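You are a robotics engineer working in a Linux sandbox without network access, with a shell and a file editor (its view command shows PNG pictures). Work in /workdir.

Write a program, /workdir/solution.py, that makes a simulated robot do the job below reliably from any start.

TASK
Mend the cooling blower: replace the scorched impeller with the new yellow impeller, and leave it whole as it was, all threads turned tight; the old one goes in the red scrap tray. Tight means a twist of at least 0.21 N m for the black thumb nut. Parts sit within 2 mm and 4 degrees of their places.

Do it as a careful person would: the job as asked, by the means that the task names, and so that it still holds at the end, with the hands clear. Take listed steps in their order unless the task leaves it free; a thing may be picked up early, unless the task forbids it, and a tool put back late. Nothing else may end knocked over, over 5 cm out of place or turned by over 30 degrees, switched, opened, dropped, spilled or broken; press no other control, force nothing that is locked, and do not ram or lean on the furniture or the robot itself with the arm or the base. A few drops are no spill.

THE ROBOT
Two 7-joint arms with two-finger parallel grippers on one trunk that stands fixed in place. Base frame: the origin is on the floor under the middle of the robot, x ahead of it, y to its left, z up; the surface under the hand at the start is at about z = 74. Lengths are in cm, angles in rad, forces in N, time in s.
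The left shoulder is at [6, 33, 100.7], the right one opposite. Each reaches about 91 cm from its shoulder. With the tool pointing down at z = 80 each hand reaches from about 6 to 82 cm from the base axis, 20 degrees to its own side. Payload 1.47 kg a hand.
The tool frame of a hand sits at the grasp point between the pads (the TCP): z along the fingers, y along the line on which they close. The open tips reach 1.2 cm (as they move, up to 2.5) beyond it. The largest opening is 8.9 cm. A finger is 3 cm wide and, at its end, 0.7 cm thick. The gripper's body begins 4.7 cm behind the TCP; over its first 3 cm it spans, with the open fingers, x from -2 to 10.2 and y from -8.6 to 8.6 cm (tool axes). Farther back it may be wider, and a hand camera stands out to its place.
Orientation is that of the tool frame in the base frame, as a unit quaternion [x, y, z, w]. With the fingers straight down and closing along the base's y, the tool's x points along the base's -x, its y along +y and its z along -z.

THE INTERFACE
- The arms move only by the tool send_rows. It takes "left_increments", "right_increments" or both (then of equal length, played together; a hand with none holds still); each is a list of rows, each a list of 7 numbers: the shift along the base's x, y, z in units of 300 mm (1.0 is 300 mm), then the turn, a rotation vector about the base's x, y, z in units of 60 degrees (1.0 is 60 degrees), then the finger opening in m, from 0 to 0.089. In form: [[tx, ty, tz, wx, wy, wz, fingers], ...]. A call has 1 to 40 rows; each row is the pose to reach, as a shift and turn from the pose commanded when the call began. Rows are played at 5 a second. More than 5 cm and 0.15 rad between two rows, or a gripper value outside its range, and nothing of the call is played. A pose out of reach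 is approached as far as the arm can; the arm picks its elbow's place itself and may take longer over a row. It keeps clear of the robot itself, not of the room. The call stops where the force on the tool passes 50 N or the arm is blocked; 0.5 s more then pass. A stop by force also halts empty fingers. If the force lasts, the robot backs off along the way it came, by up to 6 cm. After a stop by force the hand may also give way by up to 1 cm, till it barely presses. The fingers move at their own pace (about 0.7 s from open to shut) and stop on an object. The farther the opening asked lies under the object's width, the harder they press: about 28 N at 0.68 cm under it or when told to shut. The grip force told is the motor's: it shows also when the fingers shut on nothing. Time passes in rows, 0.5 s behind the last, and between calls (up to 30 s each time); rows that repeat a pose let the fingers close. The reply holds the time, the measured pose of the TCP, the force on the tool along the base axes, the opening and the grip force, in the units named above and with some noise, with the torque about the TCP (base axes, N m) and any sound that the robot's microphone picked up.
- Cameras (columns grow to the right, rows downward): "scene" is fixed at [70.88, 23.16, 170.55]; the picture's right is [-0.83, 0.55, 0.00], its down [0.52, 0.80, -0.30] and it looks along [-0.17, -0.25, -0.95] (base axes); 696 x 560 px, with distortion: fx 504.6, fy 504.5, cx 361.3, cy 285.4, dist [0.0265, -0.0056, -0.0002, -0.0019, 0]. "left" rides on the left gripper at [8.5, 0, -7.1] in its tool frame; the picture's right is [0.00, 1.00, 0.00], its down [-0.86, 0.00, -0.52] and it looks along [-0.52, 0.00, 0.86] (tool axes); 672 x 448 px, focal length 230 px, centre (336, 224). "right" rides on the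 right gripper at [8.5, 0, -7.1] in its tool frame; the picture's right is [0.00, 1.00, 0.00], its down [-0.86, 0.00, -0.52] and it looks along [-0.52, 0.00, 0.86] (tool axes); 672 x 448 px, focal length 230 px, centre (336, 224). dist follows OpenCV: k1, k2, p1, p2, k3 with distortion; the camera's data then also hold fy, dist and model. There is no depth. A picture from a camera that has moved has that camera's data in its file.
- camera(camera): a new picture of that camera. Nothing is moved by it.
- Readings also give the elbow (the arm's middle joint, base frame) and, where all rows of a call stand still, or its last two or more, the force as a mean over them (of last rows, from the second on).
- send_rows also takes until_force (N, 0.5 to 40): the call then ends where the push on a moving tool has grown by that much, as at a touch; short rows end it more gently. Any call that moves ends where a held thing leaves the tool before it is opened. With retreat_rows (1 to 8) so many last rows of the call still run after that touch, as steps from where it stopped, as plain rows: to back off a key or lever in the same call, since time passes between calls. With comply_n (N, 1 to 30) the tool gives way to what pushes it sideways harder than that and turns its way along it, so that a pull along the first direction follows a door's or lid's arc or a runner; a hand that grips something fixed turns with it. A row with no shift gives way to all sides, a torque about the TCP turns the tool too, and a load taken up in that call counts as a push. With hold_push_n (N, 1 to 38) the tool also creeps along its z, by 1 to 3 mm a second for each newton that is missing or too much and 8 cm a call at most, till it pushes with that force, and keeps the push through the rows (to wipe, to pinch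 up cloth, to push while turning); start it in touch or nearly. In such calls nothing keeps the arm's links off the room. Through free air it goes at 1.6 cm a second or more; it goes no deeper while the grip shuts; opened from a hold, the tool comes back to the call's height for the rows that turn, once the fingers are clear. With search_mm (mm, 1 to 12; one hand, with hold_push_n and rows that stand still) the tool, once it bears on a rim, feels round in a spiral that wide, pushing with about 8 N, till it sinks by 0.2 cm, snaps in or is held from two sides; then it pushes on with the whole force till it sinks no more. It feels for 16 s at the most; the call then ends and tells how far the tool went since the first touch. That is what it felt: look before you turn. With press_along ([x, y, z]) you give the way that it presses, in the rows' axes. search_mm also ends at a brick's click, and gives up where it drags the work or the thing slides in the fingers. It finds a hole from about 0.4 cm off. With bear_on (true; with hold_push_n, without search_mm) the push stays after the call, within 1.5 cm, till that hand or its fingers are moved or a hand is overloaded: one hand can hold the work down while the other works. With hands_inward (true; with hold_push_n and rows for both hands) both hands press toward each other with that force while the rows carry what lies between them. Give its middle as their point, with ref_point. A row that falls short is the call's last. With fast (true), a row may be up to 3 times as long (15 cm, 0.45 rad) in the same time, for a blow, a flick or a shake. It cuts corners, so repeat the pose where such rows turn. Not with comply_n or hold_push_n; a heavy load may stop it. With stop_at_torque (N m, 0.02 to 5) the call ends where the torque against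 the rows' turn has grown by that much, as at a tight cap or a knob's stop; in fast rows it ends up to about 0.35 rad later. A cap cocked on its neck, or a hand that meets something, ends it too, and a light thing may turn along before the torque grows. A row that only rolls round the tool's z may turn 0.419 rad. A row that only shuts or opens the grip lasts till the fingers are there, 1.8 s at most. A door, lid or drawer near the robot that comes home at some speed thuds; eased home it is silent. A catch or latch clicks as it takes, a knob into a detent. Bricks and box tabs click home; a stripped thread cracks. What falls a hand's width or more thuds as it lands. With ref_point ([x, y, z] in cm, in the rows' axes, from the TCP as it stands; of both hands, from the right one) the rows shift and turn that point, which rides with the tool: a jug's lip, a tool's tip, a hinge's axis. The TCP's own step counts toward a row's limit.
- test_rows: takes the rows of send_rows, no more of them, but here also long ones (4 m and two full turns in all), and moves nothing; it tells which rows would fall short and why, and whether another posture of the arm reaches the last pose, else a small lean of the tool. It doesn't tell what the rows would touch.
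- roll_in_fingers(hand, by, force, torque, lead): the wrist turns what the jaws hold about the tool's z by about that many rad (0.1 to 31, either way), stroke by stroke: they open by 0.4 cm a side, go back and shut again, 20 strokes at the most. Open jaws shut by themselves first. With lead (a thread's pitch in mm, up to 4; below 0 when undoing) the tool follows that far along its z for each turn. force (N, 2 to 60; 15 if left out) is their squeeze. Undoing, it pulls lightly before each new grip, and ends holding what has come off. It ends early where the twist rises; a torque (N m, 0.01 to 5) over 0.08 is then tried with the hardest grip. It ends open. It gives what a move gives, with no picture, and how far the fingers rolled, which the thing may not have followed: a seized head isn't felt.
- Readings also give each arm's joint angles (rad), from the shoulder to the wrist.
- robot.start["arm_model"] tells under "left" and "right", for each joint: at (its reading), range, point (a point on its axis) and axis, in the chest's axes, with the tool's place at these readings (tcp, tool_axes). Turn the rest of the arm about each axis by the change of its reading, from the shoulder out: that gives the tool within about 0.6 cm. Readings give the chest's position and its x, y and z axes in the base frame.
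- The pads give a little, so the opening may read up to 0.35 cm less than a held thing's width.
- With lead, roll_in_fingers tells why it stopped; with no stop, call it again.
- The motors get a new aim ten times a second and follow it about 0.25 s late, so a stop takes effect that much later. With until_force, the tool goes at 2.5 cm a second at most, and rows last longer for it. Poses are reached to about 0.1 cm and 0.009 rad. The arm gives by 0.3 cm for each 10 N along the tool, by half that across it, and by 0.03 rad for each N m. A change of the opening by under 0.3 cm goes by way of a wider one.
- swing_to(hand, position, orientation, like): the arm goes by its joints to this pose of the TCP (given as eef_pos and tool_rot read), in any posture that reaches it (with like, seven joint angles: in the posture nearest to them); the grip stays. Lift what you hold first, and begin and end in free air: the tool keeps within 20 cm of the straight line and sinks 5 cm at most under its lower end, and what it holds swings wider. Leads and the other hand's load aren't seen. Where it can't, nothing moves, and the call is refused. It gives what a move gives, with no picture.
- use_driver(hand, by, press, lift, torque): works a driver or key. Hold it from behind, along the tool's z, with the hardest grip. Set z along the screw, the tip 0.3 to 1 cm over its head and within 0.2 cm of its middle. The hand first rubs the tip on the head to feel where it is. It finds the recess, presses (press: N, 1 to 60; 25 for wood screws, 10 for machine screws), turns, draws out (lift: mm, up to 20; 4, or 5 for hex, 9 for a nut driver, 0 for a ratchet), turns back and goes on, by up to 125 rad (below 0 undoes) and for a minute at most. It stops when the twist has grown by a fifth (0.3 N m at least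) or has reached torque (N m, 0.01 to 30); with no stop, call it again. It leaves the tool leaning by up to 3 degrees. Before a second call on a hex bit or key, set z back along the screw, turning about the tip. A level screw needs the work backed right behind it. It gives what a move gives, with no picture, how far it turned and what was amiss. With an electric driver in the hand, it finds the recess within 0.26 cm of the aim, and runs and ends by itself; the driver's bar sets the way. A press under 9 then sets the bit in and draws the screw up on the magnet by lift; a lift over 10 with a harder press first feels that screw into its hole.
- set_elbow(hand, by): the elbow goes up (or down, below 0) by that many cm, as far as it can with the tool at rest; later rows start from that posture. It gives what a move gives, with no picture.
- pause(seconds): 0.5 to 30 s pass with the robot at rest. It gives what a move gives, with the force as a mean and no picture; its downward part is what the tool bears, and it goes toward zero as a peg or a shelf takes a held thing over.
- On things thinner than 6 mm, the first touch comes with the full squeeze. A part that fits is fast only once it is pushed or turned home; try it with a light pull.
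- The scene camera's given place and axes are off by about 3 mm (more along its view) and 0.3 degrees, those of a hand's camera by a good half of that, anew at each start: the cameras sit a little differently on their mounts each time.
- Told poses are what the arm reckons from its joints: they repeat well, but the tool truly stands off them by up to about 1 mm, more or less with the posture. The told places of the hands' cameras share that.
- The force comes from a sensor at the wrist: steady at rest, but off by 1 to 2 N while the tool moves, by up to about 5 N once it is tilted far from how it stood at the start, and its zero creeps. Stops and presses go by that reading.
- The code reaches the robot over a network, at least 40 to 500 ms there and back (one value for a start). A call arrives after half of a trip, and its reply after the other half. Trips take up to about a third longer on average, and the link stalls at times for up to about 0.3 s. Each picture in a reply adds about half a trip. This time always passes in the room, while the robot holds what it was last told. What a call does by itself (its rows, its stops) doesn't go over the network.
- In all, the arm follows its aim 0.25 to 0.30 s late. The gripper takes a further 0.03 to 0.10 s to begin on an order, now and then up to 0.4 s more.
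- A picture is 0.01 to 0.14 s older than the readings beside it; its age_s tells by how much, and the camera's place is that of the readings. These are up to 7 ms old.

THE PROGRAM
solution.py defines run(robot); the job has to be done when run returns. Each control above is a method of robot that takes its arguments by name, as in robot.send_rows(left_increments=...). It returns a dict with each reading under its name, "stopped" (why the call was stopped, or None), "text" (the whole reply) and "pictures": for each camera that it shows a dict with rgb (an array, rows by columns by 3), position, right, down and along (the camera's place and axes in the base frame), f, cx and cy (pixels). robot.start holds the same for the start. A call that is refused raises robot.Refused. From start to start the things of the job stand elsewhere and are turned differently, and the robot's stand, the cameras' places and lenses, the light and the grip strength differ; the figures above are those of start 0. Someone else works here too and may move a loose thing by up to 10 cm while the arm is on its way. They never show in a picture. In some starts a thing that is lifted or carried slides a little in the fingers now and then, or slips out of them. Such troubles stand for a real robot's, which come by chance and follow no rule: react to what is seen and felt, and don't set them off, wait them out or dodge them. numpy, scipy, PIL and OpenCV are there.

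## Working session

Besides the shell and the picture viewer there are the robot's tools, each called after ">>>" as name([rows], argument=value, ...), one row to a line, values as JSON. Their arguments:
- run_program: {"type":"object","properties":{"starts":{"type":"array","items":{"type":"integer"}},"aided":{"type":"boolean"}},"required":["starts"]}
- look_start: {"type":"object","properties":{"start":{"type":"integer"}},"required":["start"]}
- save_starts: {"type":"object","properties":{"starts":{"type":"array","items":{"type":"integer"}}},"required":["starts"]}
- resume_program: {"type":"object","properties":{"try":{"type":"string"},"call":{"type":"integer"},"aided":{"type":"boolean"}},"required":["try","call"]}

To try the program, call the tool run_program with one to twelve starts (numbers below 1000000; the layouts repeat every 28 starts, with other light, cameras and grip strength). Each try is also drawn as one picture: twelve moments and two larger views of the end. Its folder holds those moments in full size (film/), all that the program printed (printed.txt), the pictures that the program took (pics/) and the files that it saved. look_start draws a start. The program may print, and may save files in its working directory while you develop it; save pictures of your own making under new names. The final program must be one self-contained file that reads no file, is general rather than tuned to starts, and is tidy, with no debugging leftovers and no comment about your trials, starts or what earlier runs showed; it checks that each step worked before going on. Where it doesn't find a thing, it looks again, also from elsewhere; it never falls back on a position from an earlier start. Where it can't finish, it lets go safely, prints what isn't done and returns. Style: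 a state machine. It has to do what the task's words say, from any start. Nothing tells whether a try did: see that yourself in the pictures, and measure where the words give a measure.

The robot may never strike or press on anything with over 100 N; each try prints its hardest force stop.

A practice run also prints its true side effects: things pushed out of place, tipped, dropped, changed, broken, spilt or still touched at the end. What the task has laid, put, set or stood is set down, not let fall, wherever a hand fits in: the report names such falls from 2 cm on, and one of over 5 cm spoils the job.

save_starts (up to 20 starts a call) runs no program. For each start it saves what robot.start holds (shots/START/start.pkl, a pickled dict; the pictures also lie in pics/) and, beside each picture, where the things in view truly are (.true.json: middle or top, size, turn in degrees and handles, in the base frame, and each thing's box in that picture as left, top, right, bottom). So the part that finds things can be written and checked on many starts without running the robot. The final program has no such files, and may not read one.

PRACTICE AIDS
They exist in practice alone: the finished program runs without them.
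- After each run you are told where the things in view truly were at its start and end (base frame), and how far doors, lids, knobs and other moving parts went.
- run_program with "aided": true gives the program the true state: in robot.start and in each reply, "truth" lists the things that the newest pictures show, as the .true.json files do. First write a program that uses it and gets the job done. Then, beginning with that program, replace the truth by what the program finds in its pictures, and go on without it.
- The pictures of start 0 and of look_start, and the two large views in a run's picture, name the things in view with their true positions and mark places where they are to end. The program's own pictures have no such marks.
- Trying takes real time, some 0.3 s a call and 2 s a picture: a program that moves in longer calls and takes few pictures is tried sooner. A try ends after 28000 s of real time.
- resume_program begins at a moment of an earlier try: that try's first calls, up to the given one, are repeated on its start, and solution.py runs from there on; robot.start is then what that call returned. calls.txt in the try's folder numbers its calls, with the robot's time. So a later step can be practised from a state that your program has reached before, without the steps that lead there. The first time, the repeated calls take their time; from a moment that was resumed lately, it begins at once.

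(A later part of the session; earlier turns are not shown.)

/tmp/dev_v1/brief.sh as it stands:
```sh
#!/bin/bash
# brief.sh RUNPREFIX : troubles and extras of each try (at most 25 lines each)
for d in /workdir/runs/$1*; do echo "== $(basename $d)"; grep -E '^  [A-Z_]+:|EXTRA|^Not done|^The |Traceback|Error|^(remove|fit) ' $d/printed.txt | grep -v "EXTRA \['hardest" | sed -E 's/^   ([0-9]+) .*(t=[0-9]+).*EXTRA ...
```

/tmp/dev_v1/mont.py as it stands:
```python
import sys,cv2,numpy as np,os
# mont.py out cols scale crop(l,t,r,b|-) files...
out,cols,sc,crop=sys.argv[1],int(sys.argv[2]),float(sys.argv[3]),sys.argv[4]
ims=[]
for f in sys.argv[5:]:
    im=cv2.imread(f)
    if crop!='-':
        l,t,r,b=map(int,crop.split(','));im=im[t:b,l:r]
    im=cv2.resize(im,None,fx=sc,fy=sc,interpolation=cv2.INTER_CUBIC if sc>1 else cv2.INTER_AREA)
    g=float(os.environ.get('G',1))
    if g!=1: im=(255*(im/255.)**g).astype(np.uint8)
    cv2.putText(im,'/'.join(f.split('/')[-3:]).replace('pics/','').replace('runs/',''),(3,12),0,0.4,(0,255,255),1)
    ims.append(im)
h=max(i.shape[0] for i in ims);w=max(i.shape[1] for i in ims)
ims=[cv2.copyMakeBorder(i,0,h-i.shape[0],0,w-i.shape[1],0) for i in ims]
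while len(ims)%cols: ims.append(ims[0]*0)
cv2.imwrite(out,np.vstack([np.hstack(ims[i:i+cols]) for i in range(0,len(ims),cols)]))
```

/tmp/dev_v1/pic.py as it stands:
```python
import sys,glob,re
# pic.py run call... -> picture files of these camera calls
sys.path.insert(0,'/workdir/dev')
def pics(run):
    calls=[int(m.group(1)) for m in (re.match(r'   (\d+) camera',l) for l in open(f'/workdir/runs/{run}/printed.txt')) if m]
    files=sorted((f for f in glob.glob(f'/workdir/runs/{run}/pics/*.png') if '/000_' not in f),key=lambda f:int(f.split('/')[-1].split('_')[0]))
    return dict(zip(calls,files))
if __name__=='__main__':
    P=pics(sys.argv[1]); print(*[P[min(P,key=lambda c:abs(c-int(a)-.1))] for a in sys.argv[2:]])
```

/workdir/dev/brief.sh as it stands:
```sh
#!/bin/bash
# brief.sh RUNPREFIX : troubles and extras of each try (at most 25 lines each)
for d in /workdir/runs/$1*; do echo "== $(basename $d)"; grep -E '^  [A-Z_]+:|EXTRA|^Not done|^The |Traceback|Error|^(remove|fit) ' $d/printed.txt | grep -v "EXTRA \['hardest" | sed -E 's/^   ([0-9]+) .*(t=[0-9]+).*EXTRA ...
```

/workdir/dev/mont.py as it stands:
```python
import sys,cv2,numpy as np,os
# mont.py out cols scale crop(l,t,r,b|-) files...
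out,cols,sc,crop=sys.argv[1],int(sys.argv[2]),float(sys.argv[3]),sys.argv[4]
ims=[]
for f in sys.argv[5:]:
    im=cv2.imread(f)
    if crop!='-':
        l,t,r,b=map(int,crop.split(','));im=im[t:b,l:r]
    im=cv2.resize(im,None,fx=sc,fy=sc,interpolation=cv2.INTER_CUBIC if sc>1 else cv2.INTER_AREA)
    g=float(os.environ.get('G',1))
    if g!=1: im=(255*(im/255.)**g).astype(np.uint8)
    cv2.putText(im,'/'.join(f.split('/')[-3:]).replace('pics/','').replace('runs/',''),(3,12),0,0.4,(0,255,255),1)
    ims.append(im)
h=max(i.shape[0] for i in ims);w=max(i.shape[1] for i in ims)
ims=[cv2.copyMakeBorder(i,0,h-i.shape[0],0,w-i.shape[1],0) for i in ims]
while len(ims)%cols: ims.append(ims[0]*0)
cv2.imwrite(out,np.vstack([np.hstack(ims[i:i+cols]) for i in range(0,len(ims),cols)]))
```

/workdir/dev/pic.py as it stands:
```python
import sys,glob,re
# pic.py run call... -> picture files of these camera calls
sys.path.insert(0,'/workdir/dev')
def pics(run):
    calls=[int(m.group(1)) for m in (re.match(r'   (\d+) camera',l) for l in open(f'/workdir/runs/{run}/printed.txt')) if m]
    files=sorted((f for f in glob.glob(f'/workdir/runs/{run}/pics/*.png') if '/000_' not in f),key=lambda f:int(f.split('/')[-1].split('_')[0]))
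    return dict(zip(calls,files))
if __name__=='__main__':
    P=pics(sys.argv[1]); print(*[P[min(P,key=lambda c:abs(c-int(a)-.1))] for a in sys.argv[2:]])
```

>>> run_program(starts=[1,2,4,7,8,10,12,15,21,22,25,26], aided=true)

```text
start 1: the program ran to its end; ended at 1108 s after 670 calls; force stops 0; side effects: none; picture: runs/010_start1/film.png
truly, at the start (base frame, cm): yellow impeller middle [75.1, 5.2, 75.6], turned -158.0 degrees; blower cover middle [61.5, -3.1, 82.9], turned 180.0 degrees; black thumb nut middle [61.5, -3.0, 82.9], turned 180.0 degrees; black thumb nut middle [68.3, -3.0, 82.5], turned 180.0 degrees; black thumb nut middle [54.7, -3.0, 82.5], turned 180.0 degrees; scorched impeller middle [61.5, -3.0, 80.6], turned 180.0 degrees; scrap tray top [43.8, -1.5, 74.4], turned 180.0 degrees; leaflet middle [65.6, -24.9, 87.3], turned 179.0 degrees; red scrap tray middle [43.8, -1.5, 75.8], turned 180.0 degrees
truly, at the end (base frame, cm): yellow impeller middle [61.5, -3.0, 80.6], turned -99.0 degrees; blower cover middle [61.5, -3.0, 82.9], turned 180.0 degrees; black thumb nut middle [61.5, -3.0, 82.9], turned -49.0 degrees; black thumb nut middle [68.3, -3.0, 82.5], turned -57.0 degrees; black thumb nut middle [54.7, -3.0, 82.5], turned -60.0 degrees; scorched impeller middle [43.8, -1.4, 76.0], turned -168.0 degrees; scrap tray top [43.8, -1.5, 74.4], turned 180.0 degrees; leaflet middle [65.6, -24.9, 87.3], turned 179.0 degrees; red scrap tray middle [43.8, -1.5, 75.8], turned 180.0 degrees

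start 2: the program ran to its end; ended at 1047 s after 597 calls; force stops 0; side effects: none; picture: runs/010_start2/film.png
truly, at the start (base frame, cm): yellow impeller middle [79.1, -10.9, 75.6], turned -137.0 degrees; blower cover middle [66.5, -13.1, 82.9], turned 180.0 degrees; black thumb nut middle [66.5, -13.0, 82.9], turned 180.0 degrees; black thumb nut middle [73.3, -13.0, 82.5], turned 180.0 degrees; black thumb nut middle [59.7, -13.0, 82.5], turned 180.0 degrees; scorched impeller middle [66.5, -13.0, 80.6], turned 180.0 degrees; scrap tray top [48.8, -11.5, 74.4], turned 180.0 degrees; leaflet middle [63.2, -39.6, 87.3], turned -168.0 degrees; red scrap tray middle [48.8, -11.5, 75.8], turned 180.0 degrees
truly, at the end (base frame, cm): yellow impeller middle [66.5, -13.0, 80.6], turned -136.0 degrees; blower cover middle [66.5, -13.0, 82.9], turned -180.0 degrees; black thumb nut middle [66.5, -13.0, 82.9], turned -51.0 degrees; black thumb nut middle [73.3, -13.0, 82.5], turned -56.0 degrees; black thumb nut middle [59.7, -13.0, 82.5], turned -56.0 degrees; scorched impeller middle [49.0, -11.4, 76.0], turned -169.0 degrees; scrap tray top [48.8, -11.5, 74.4], turned 180.0 degrees; red scrap tray middle [48.8, -11.5, 75.8], turned 180.0 degrees; leaflet middle [63.2, -39.6, 87.3], turned -168.0 degrees

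start 4: the program ran to its end; ended at 612 s after 351 calls; force stops 0; side effects: none; picture: runs/010_start4/film.png
truly, at the start (base frame, cm): yellow impeller middle [74.8, -1.9, 75.6], turned 171.0 degrees; blower cover middle [56.5, -3.1, 82.9], turned 180.0 degrees; black thumb nut middle [56.5, -3.0, 82.9], turned 180.0 degrees; black thumb nut middle [63.3, -3.0, 82.5], turned 180.0 degrees; black thumb nut middle [49.7, -3.0, 82.5], turned 180.0 degrees; scorched impeller middle [56.5, -3.0, 80.6], turned 180.0 degrees; scrap tray top [38.8, -1.5, 74.4], turned 180.0 degrees; red scrap tray middle [38.8, -1.5, 75.8], turned 180.0 degrees; leaflet middle [63.7, -30.5, 87.3], turned 178.0 degrees
truly, at the end (base frame, cm): yellow impeller middle [56.5, -3.0, 80.6], turned 177.0 degrees; blower cover middle [56.5, 10.6, 75.5], turned -180.0 degrees; black thumb nut middle [51.6, -13.1, 74.7], turned 180.0 degrees; black thumb nut middle [70.2, -8.6, 74.7], turned -139.0 degrees; black thumb nut middle [45.4, -13.4, 74.7], turned 158.0 degrees; scorched impeller middle [38.9, -1.4, 76.0], turned -167.0 degrees; scrap tray top [38.8, -1.5, 74.4], turned 180.0 degrees; leaflet middle [63.7, -30.5, 87.3], turned 178.0 degrees; red scrap tray middle [38.8, -1.5, 75.8], turned 180.0 degrees

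start 7: the program ran to its end; ended at 992 s after 535 calls; force stops 0; side effects: none; picture: runs/010_start7/film.png
truly, at the start (base frame, cm): yellow impeller middle [75.8, -13.8, 75.6], turned -84.0 degrees; blower cover middle [56.5, -8.0, 82.9], turned 180.0 degrees; black thumb nut middle [56.5, -8.0, 82.9], turned -180.0 degrees; black thumb nut middle [63.3, -8.0, 82.5], turned -180.0 degrees; black thumb nut middle [49.7, -8.0, 82.5], turned -180.0 degrees; scorched impeller middle [56.5, -8.0, 80.6], turned -180.0 degrees; scrap tray top [38.8, -6.5, 74.4], turned 180.0 degrees; leaflet middle [50.7, -36.8, 87.3], turned -171.0 degrees; red scrap tray middle [38.8, -6.5, 75.8], turned 180.0 degrees
truly, at the end (base frame, cm): yellow impeller middle [75.8, -13.8, 75.6], turned -84.0 degrees; blower cover middle [56.4, 5.5, 75.5], turned 180.0 degrees; black thumb nut middle [59.8, -19.2, 74.7], turned 174.0 degrees; black thumb nut middle [70.1, -8.0, 74.7], turned -117.0 degrees; black thumb nut middle [44.5, -18.4, 74.7], turned 175.0 degrees; scorched impeller middle [38.8, -6.3, 76.0], turned -168.0 degrees; scrap tray top [38.8, -6.5, 74.4], turned -180.0 degrees; leaflet middle [50.7, -36.8, 87.3], turned -171.0 degrees; red scrap tray middle [38.8, -6.5, 75.8], turned -180.0 degrees

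start 8: the program ran to its end; ended at 1855 s after 1155 calls; force stops 0; side effects: none; picture: runs/010_start8/film.png
truly, at the start (base frame, cm): yellow impeller middle [78.5, -13.5, 75.6], turned -176.0 degrees; blower cover middle [61.5, -8.0, 82.9], turned 180.0 degrees; black thumb nut middle [61.5, -8.0, 82.9], turned -180.0 degrees; black thumb nut middle [68.3, -8.0, 82.5], turned -180.0 degrees; black thumb nut middle [54.7, -8.0, 82.5], turned -180.0 degrees; scrap tray top [46.5, -11.4, 74.4], turned 1.0 degrees; leaflet middle [55.4, -30.9, 87.3], turned 177.0 degrees; red scrap tray middle [46.5, -11.4, 75.8], turned 1.0 degrees
truly, at the end (base frame, cm): yellow impeller middle [61.5, -8.0, 80.6], turned -167.0 degrees; blower cover middle [61.6, -8.0, 82.9], turned 180.0 degrees; black thumb nut middle [61.5, -8.0, 82.9], turned -69.0 degrees; black thumb nut middle [68.3, -8.0, 82.5], turned -72.0 degrees; black thumb nut middle [54.7, -8.0, 82.5], turned -80.0 degrees; scorched impeller middle [46.5, -11.2, 76.0], turned -135.0 degrees; scrap tray top [46.5, -11.4, 74.4], turned 0.0 degrees; leaflet middle [55.4, -30.9, 87.3], turned 177.0 degrees; red scrap tray middle [46.5, -11.4, 75.8], turned 0.0 degrees

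start 10: the program ran to its end; ended at 825 s after 450 calls; force stops 0; side effects: none; picture: runs/010_start10/film.png
truly, at the start (base frame, cm): yellow impeller middle [82.2, 7.2, 75.6], turned 15.0 degrees; blower cover middle [61.5, -3.1, 82.9], turned 180.0 degrees; black thumb nut middle [61.5, -3.0, 82.9], turned 180.0 degrees; black thumb nut middle [68.3, -3.0, 82.5], turned 180.0 degrees; black thumb nut middle [54.7, -3.0, 82.5], turned 180.0 degrees; scorched impeller middle [61.5, -3.0, 80.6], turned 180.0 degrees; scrap tray top [43.8, -1.5, 74.4], turned 180.0 degrees; leaflet middle [57.8, -25.4, 87.3], turned -173.0 degrees; red scrap tray middle [43.8, -1.5, 75.8], turned 180.0 degrees
truly, at the end (base frame, cm): yellow impeller middle [82.2, 7.2, 75.6], turned 15.0 degrees; blower cover middle [59.0, 10.6, 75.5], turned -180.0 degrees; black thumb nut middle [43.2, -13.3, 74.7], turned -137.0 degrees; black thumb nut middle [49.5, -12.5, 74.7], turned -53.0 degrees; black thumb nut middle [46.2, 10.6, 74.7], turned -116.0 degrees; scorched impeller middle [43.9, -1.2, 76.0], turned -168.0 degrees; scrap tray top [43.8, -1.5, 74.4], turned 180.0 degrees; leaflet middle [57.5, -27.2, 87.3], turned -168.0 degrees; red scrap tray middle [43.8, -1.5, 75.8], turned 180.0 degrees

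start 12: the program ran to its end; ended at 1003 s after 621 calls; force stops 0; side effects: none; picture: runs/010_start12/film.png
truly, at the start (base frame, cm): yellow impeller middle [77.3, -4.7, 75.6], turned -100.0 degrees; blower cover middle [61.5, -3.0, 82.9], turned 180.0 degrees; black thumb nut middle [61.5, -3.0, 82.9], turned -180.0 degrees; black thumb nut middle [68.3, -3.0, 82.5], turned -180.0 degrees; black thumb nut middle [54.7, -3.0, 82.5], turned -180.0 degrees; scorched impeller middle [61.5, -3.0, 80.6], turned -180.0 degrees; scrap tray top [46.5, 2.7, 74.4], turned 4.0 degrees; leaflet middle [63.6, -35.4, 87.3], turned -176.0 degrees; red scrap tray middle [46.5, 2.7, 75.8], turned 4.0 degrees
truly, at the end (base frame, cm): yellow impeller middle [61.5, -3.0, 80.6], turned -94.0 degrees; blower cover middle [61.6, -3.1, 82.9], turned 180.0 degrees; black thumb nut middle [61.5, -3.0, 82.9], turned -60.0 degrees; black thumb nut middle [68.3, -3.0, 82.5], turned -62.0 degrees; black thumb nut middle [54.7, -3.0, 82.5], turned -58.0 degrees; scorched impeller middle [46.7, 2.8, 76.0], turned -168.0 degrees; scrap tray top [46.5, 2.7, 74.4], turned 4.0 degrees; leaflet middle [63.6, -35.4, 87.3], turned -176.0 degrees; red scrap tray middle [46.5, 2.7, 75.8], turned 4.0 degrees

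start 15: the program ran to its end; ended at 1010 s after 589 calls; force stops 0; side effects: none; picture: runs/010_start15/film.png
truly, at the start (base frame, cm): yellow impeller middle [73.2, 3.9, 75.6], turned 32.0 degrees; blower cover middle [61.5, -8.1, 82.9], turned 180.0 degrees; black thumb nut middle [61.5, -8.0, 82.9], turned 180.0 degrees; black thumb nut middle [68.3, -8.0, 82.5], turned 180.0 degrees; black thumb nut middle [54.7, -8.0, 82.5], turned 180.0 degrees; scorched impeller middle [61.5, -8.0, 80.6], turned 180.0 degrees; scrap tray top [46.9, -12.1, 74.4], turned -174.0 degrees; leaflet middle [55.2, -35.5, 87.3], turned 180.0 degrees; red scrap tray middle [46.9, -12.1, 75.8], turned -174.0 degrees
truly, at the end (base frame, cm): yellow impeller middle [61.5, -8.0, 80.6], turned 27.0 degrees; blower cover middle [61.6, -8.0, 82.9], turned 180.0 degrees; black thumb nut middle [61.5, -8.0, 82.9], turned -53.0 degrees; black thumb nut middle [68.3, -8.0, 82.5], turned -56.0 degrees; black thumb nut middle [54.7, -8.0, 82.5], turned -76.0 degrees; scorched impeller middle [47.0, -12.0, 76.0], turned -135.0 degrees; scrap tray top [46.9, -12.1, 74.4], turned -174.0 degrees; leaflet middle [55.2, -35.5, 87.3], turned 180.0 degrees; red scrap tray middle [46.9, -12.1, 75.8], turned -174.0 degrees

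start 21: the program ran to its end; ended at 1407 s after 805 calls; force stops 0; side effects: none; picture: runs/010_start21/film.png
truly, at the start (base frame, cm): yellow impeller middle [73.9, -0.6, 75.6], turned -145.0 degrees; blower cover middle [66.5, -13.1, 82.9], turned 180.0 degrees; black thumb nut middle [66.5, -13.0, 82.9], turned 180.0 degrees; black thumb nut middle [73.3, -13.0, 82.5], turned 180.0 degrees; black thumb nut middle [59.7, -13.0, 82.5], turned 180.0 degrees; scorched impeller middle [66.5, -13.0, 80.6], turned 180.0 degrees; scrap tray top [48.8, -11.5, 74.4], turned 180.0 degrees; red scrap tray middle [48.8, -11.5, 75.8], turned 180.0 degrees; leaflet middle [71.6, -41.4, 87.3], turned -162.0 degrees
truly, at the end (base frame, cm): yellow impeller middle [66.5, -13.0, 80.6], turned -152.0 degrees; blower cover middle [66.6, -13.0, 82.9], turned 180.0 degrees; black thumb nut middle [66.5, -13.0, 82.9], turned -70.0 degrees; black thumb nut middle [73.3, -13.0, 82.5], turned 158.0 degrees; black thumb nut middle [59.7, -13.0, 82.5], turned -59.0 degrees; scorched impeller middle [48.9, -11.3, 76.0], turned -171.0 degrees; scrap tray top [48.8, -11.5, 74.4], turned 180.0 degrees; red scrap tray middle [48.8, -11.5, 75.8], turned 180.0 degrees; leaflet middle [71.6, -41.4, 87.3], turned -162.0 degrees

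start 22: the program ran to its end; ended at 747 s after 490 calls; force stops 0; side effects: none; picture: runs/010_start22/film.png
truly, at the start (base frame, cm): yellow impeller middle [83.4, -8.2, 75.6], turned 20.0 degrees; blower cover middle [61.5, -3.1, 82.9], turned 180.0 degrees; black thumb nut middle [61.5, -3.0, 82.9], turned 180.0 degrees; black thumb nut middle [68.3, -3.0, 82.5], turned 180.0 degrees; black thumb nut middle [54.7, -3.0, 82.5], turned 180.0 degrees; scorched impeller middle [61.5, -3.0, 80.6], turned 180.0 degrees; scrap tray top [43.8, -1.5, 74.4], turned 180.0 degrees; red scrap tray middle [43.8, -1.5, 75.8], turned 180.0 degrees; leaflet middle [56.4, -34.7, 87.3], turned -179.0 degrees
truly, at the end (base frame, cm): yellow impeller middle [61.5, -3.0, 80.6], turned 33.0 degrees; blower cover middle [68.8, -17.4, 75.5], turned -176.0 degrees; black thumb nut middle [56.0, 8.2, 74.7], turned -124.0 degrees; black thumb nut middle [61.6, 9.0, 74.7], turned -123.0 degrees; black thumb nut middle [49.5, -13.4, 74.7], turned 177.0 degrees; scorched impeller middle [44.0, -1.3, 76.0], turned -169.0 degrees; scrap tray top [43.8, -1.5, 74.4], turned 180.0 degrees; leaflet middle [56.4, -34.7, 87.3], turned -179.0 degrees; red scrap tray middle [43.8, -1.5, 75.8], turned 180.0 degrees

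start 25: the program ran to its end; ended at 1753 s after 1006 calls; force stops 0; side effects: none; picture: runs/010_start25/film.png
truly, at the start (base frame, cm): yellow impeller middle [83.9, -0.3, 75.6], turned -1.0 degrees; blower cover middle [61.5, -8.0, 82.9], turned 180.0 degrees; black thumb nut middle [61.5, -8.0, 82.9], turned -180.0 degrees; black thumb nut middle [68.3, -8.0, 82.5], turned -180.0 degrees; black thumb nut middle [54.7, -8.0, 82.5], turned -180.0 degrees; scorched impeller middle [61.5, -8.0, 80.6], turned -180.0 degrees; scrap tray top [43.8, -6.5, 74.4], turned 180.0 degrees; leaflet middle [63.5, -33.1, 87.3], turned -175.0 degrees; red scrap tray middle [43.8, -6.5, 75.8], turned 180.0 degrees
truly, at the end (base frame, cm): yellow impeller middle [61.5, -8.0, 80.6], turned -9.0 degrees; blower cover middle [61.6, -8.0, 82.9], turned 180.0 degrees; black thumb nut middle [61.5, -8.0, 82.9], turned -62.0 degrees; black thumb nut middle [68.3, -8.0, 82.5], turned -57.0 degrees; black thumb nut middle [54.7, -8.0, 82.5], turned -58.0 degrees; scorched impeller middle [44.0, -6.3, 76.0], turned -169.0 degrees; scrap tray top [43.8, -6.5, 74.4], turned 180.0 degrees; leaflet middle [63.5, -33.1, 87.3], turned -175.0 degrees; red scrap tray middle [43.8, -6.5, 75.8], turned 180.0 degrees

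start 26: the program ran to its end; ended at 1098 s after 606 calls; force stops 0; side effects: none; picture: runs/010_start26/film.png
truly, at the start (base frame, cm): yellow impeller middle [80.2, -16.9, 75.6], turned -32.0 degrees; blower cover middle [61.5, -13.1, 82.9], turned 180.0 degrees; black thumb nut middle [61.5, -13.0, 82.9], turned 180.0 degrees; black thumb nut middle [68.3, -13.0, 82.5], turned 180.0 degrees; black thumb nut middle [54.7, -13.0, 82.5], turned 180.0 degrees; scorched impeller middle [61.5, -13.0, 80.6], turned 180.0 degrees; scrap tray top [43.8, -11.5, 74.4], turned 180.0 degrees; red scrap tray middle [43.8, -11.5, 75.8], turned 180.0 degrees; leaflet middle [58.5, -38.4, 87.3], turned -169.0 degrees
truly, at the end (base frame, cm): yellow impeller middle [61.5, -13.0, 80.6], turned -24.0 degrees; blower cover middle [61.5, -13.0, 82.9], turned -180.0 degrees; black thumb nut middle [61.5, -13.0, 82.9], turned -52.0 degrees; black thumb nut middle [68.3, -13.0, 82.5], turned -61.0 degrees; black thumb nut middle [54.7, -13.0, 82.5], turned -54.0 degrees; scorched impeller middle [43.8, -11.3, 76.0], turned -170.0 degrees; scrap tray top [43.8, -11.5, 74.4], turned 180.0 degrees; leaflet middle [58.5, -38.4, 87.3], turned -169.0 degrees; red scrap tray middle [43.8, -11.5, 75.8], turned 180.0 degrees
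```

```bash
cd /workdir; dev/brief.sh 010 12
```

```text
== 010_start1
 [fit the yellow impeller]
  SET_ASIDE: the yellow impeller does not go on
The blower is mended.
== 010_start10
 [fit the yellow impeller]
  PICK_UP: the fingers missed the yellow impeller
  304 t=566 ['the right forearm leant on something, up to 4 N']
  309 t=572 ['the right forearm leant on something, up to 4 N']
  PICK_UP: the fingers missed the yellow impeller
  325 t=605 ['the right forearm leant on something, up to 6 N']
  327 t=606 ['the right forearm leant on something, up to 6 N']
  332 t=612 ['the right forearm leant on something, up to 7 N']
  333 t=613 ['the right forearm leant on something, up to 6 N']
  334 t=614 ['the right forearm leant on something, up to 5 N']
      2   PICK_UP: the fingers missed the yellow impeller
  370 t=686 ['the right forearm leant on something, up to 6 N']
== 010_start12
The blower is mended.
== 010_start15
 [fit the yellow impeller]
  283 t=522 ['the right tool went since the first touch: [-0.04, 0.01, -3.03]']
The blower is mended.
== 010_start2
The blower is mended.
== 010_start21
The blower is mended.
== 010_start22
 [fit the yellow impeller]
  PICK_UP: the yellow impeller is no longer where it was seen
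  FIT: it slipped out of the fingers
      6   PICK_UP: the yellow impeller is not to be seen
Not done: fit the yellow impeller, fit the shaft nut, fit the cover, fit the far cover nut, fit the near cover nut
== 010_start25
 [fit the yellow impeller]
  LIFT_OFF: the yellow impeller does not sit home
  347 t=650 ['the right tool went since the first touch: [-0.12, -0.05, -0.04]']
 [fit the shaft nut]
      2   START_THREAD: the shaft nut does not get tight
The blower is mended.
== 010_start26
 [fit the cover]
  PICK_UP: the cover is no longer where it was seen
The blower is mended.
== 010_start4
 [fit the yellow impeller]
  294 t=536 ['the right tool went since the first touch: [-0.03, -0.01, -3.02]']
 [fit the shaft nut]
      8   PICK_UP: the shaft nut is no longer where it was seen
Not done: fit the shaft nut, fit the cover, fit the far cover nut, fit the near cover nut
== 010_start7
 [fit the yellow impeller]
      8   PICK_UP: the yellow impeller is not to be seen
Not done: fit the yellow impeller, fit the shaft nut, fit the cover, fit the far cover nut, fit the near cover nut
== 010_start8
 [fit the yellow impeller]
  291 t=540 ['heard: thud']
  FIT: it slipped out of the fingers
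 [fit the shaft nut]
  START_THREAD: the shaft nut does not get tight
 [fit the far cover nut]
      2   START_THREAD: the far cover nut does not get tight
The blower is mended.
```

```bash
cd /workdir
f(){ awk "/^$2/,0" runs/010_start$1/printed.txt | grep -E '#|truth y|^  [A-Z]' | grep -v '# cover' | head -$3 | cut -c1-130; echo; }; f 10 'fit the yellow' 5; f 22 'fit the yellow' 12; f 25 'fit the yellow' 22; f 1 'fit the yellow' 12;  f 8 'fit the yellow' 8; grep -B4 -m1 'fingers missed' runs/010_start10/printed.txt | cut -c1-170; grep -B3 -m1 'slipped' runs/010_start22/printed.txt | cut -c1-170;  grep -B3 -m1 'slipped' runs/010_start8/printed.txt | cut -c1-170; grep -B5 -m1 'no longer' runs/010_start4/printed.txt | cut -c1-100; grep -A3 -m1 '^fit the yell' runs/010_start7/printed.txt | cut -c1-100; grep -B3 -m1 'no longer' runs/010_start22/printed.txt | cut -c1-100
```

```text
   # pick right 42.0 27.875 True [82.249  7.335 78.915] 0.0 [82.175  7.273 77.19 ] 0.0
  PICK_UP: the fingers missed the yellow impeller
   # pick right 42.0 27.888 True [82.248  7.327 79.028] 0.011 [82.171  7.252 77.19 ] 0.0
  PICK_UP: the fingers missed the yellow impeller
   # pick right 42.0 27.867 True [82.263  7.344 79.353] 0.008 [82.146  7.277 77.19 ] 0.0

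      truth yellow impeller (86.0, -1.8, 75.6) 21.0 0
  PICK_UP: the yellow impeller is no longer where it was seen
      truth yellow impeller (86.0, -1.7, 75.6) 21.0 0
   # pick right 42.0 21.34 True [86.136 -1.692 78.018] 0.014 [86.106 -1.7   77.21 ] 0.0
   # held [-0.032  0.016  0.03 ]
      truth yellow impeller (61.5, -3.0, 86.1) 28.0 0
   # load yellow impeller [0.008 0.002 0.007]
  FIT: it slipped out of the fingers
      truth yellow impeller (61.5, -3.0, 80.6) 33.0 0
  PICK_UP: the yellow impeller is not to be seen
  PICK_UP: the yellow impeller is not to be seen
  PICK_UP: the yellow impeller is not to be seen

   # pick right 38.0 22.743 True [83.882 -0.359 77.231] 0.02 [83.889 -0.379 77.2  ] 0.0
   # held [-0.016 -0.008 -0.004]
      truth yellow impeller (61.5, -8.0, 87.0) 0.0 0
   # load yellow impeller [ 0.015 -0.005  0.012]
   # entry [ 0.032 -0.048  3.589]
   # seated [0.082 0.002 0.01 ]
      truth yellow impeller (61.5, -8.0, 80.6) 0.0 0
  LIFT_OFF: the yellow impeller does not sit home
   # on stud yellow impeller [ 0.006 -0.013  0.001]
      truth yellow impeller (44.0, -20.0, 75.6) -5.0 0
   # pick right 0.0 18.923 True [ 44.    -19.975  77.181] 0.018 [ 44.018 -19.988  77.2  ] 0.0
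   # held [-0.047  0.022  0.035]
      truth yellow impeller (61.5, -8.0, 86.9) 0.0 0
   # load yellow impeller [-0.008  0.003 -0.   ]
   # entry [ 0.017 -0.038  4.06 ]
   # searched [-0.048 -0.106 -0.031]
   # seated [-0.028 -0.106 -0.031]
      truth yellow impeller (61.5, -8.0, 80.6) -8.0 0
   # on stud yellow impeller [-0.004  0.008  0.008]
   # pick right 0.0 12.058 True [ 74.29  -18.41   75.514] 0.015 [ 74.284 -18.426  75.5  ] 0.0
   # held [-0.032  0.046  0.01 ]
   # load shaft nut [ 0.007 -0.     0.   ]

   # pick right 22.0 9.009 True [74.935  5.201 76.724] 0.016 [75.09   5.204 77.22 ] 0.0
   # held [-0.185  0.003  0.196]
      truth yellow impeller (61.7, -2.9, 87.4) -139.0 1
   # load yellow impeller [0.002 0.003 0.001]
   # entry [-0.105  0.061  3.575]
   # seated [-0.133 -0.019  0.764]
  SET_ASIDE: the yellow impeller does not go on
      truth yellow impeller (76.0, -5.3, 75.6) -106.0 0
   # pick right 15.0 21.594 True [76.01  -5.307 77.171] 0.004 [76.032 -5.304 77.22 ] 0.0
      truth yellow impeller (76.0, -5.2, 75.6) -106.0 0
   # held [ 0.03  -0.005 -0.   ]
      truth yellow impeller (61.4, -3.0, 86.9) -99.0 0

   # pick right 12.0 15.004 True [ 78.537 -13.544  77.292] 0.02 [ 78.497 -13.533  77.22 ] 0.0
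   # held [-0.013  0.002  0.015]
  FIT: it slipped out of the fingers
      truth yellow impeller (78.7, -13.4, 75.6) -176.0 0
   # pick right 12.0 15.052 True [ 78.648 -13.462  77.273] 0.006 [ 78.622 -13.462  77.22 ] 0.0
   # held [ 0.    -0.04   0.008]
      truth yellow impeller (61.6, -8.1, 87.1) -167.0 0
   # load yellow impeller [0.004 0.002 0.001]

   286 r 1 t=530 p=[81.47, 6.97, 82.98] h=28.1 F=[0.3, 0.0, -0.3] T=[0.0, -0.01, 0.02] w=3.4 g=0.0 j3=0.3   
   287 r 8 t=532 p=[81.41, 7.0, 80.75] h=28.1 F=[-0.2, -0.3, -0.1] T=[0.01, -0.04, 0.01] w=3.4 g=0.1 j3=0.3 {'until_force': 4.0}  
   288 r 1 t=533 p=[81.4, 6.99, 80.73] h=28.1 F=[0.0, -0.1, -0.1] T=[0.0, -0.01, 0.02] w=0.0 g=17.3 j3=0.3   
   289 r 1 t=534 p=[81.4, 6.99, 80.73] h=28.1 F=[0.1, -0.3, 0.2] T=[0.01, 0.01, 0.03] w=3.4 g=0.1 j3=0.3   
  PICK_UP: the fingers missed the yellow impeller
   # load yellow impeller [0.008 0.002 0.007]
   289 r 6 t=512 p=[60.71, -3.39, 88.9] h=28.2 F=[0.8, 0.1, 0.1] T=[-0.04, 0.03, 0.0] w=1.63 g=28.0 j3=-0.0 {'until_force': 4.0}  
   290 r 1 t=513 p=[60.76, -3.47, 88.89] h=28.2 F=[-0.2, -0.1, 0.3] T=[-0.02, 0.0, -0.01] w=0.0 g=21.9 j3=-0.0  STOP stopped in row 1 (right hand): the held thing left th
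  FIT: it slipped out of the fingers
   290 r 4 t=537 p=[78.45, -13.53, 79.92] h=15.3 F=[-0.3, -0.4, 0.2] T=[0.07, -0.02, -0.02] w=1.76 g=27.8 j3=0.1 {'until_force': 15.0}  
   291 r 7 t=540 p=[78.47, -13.56, 90.3] h=15.3 F=[-0.5, -0.4, 0.5] T=[0.07, -0.06, -0.03] w=1.72 g=0.0 j3=0.1   EXTRA ['heard: thud']
   292 r 6 t=541 p=[76.25, -12.75, 90.38] h=16.3 F=[-0.8, 0.0, 1.5] T=[0.05, -0.08, -0.04] w=0.0 g=19.9 j3=0.1  STOP stopped in row 3 (right hand): the held thing left th
  FIT: it slipped out of the fingers
   301 camera right
   302 r 6 t=545 p=[59.81, -14.23, 87.47] h=-20.6 F=[0.1, -0.2, -0.2] T=[0.04, 0.02, -0.01] w=4.0 g=
   303 r 4 t=546 p=[59.72, -14.27, 80.71] h=-20.5 F=[0.3, 0.0, 0.2] T=[-0.01, 0.04, -0.01] w=4.0 g=0
   304 camera right
      truth black thumb nut (52.1, -13.1, 74.8) 179.0 0
  PICK_UP: the shaft nut is no longer where it was seen
fit the yellow impeller
   275 r 13 t=564 p=[69.31, -15.5, 88.46] h=15.6 F=[-0.2, 1.3, 0.4] T=[-0.2, -0.03, -0.03] w=8.85 g=
   276 camera right
   277 r 8 t=567 p=[58.17, -8.99, 107.25] h=24.4 F=[0.2, 1.3, -0.5] T=[-0.2, 0.03, -0.02] w=8.85 g=0
   269 r 3 t=484 p=[83.24, -8.14, 83.02] h=17.7 F=[-0.7, 0.1, -0.2] T=[-0.03, -0.1, -0.04] w=3.36 g=
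   270 camera right
      truth yellow impeller (86.0, -1.8, 75.6) 21.0 0
  PICK_UP: the yellow impeller is no longer where it was seen
```

```bash
cd /workdir; python3 dev/mont.py /tmp/a.png 2 1 - $(python3 dev/pic.py 010_start4 307 311) $(python3 dev/pic.py 010_start7 276)  $(python3 dev/pic.py 010_start25 $(grep -B2 -m1 'sit home' runs/010_start25/printed.txt | grep camera | awk '{print $1}')); sed -n '/^   30[5-9] /p;/^   31[0-2] /p' runs/010_start4/printed.txt | cut -c1-60
```

```text
   305 r 5 t=548 p=[59.74, -14.25, 87.43] h=-20.5 F=[0.1, -0
   306 r 6 t=550 p=[53.37, -16.47, 88.21] h=19.2 F=[0.4, -0.
   307 camera right
   308 r 3 t=552 p=[45.32, -15.71, 88.29] h=23.3 F=[0.2, -0.
   309 camera right
   310 r 7 t=554 p=[51.57, -13.07, 87.41] h=63.9 F=[0.6, 0.2
   311 r 4 t=556 p=[51.61, -13.12, 80.7] h=63.9 F=[-0.1, 0.1
   312 camera right
```

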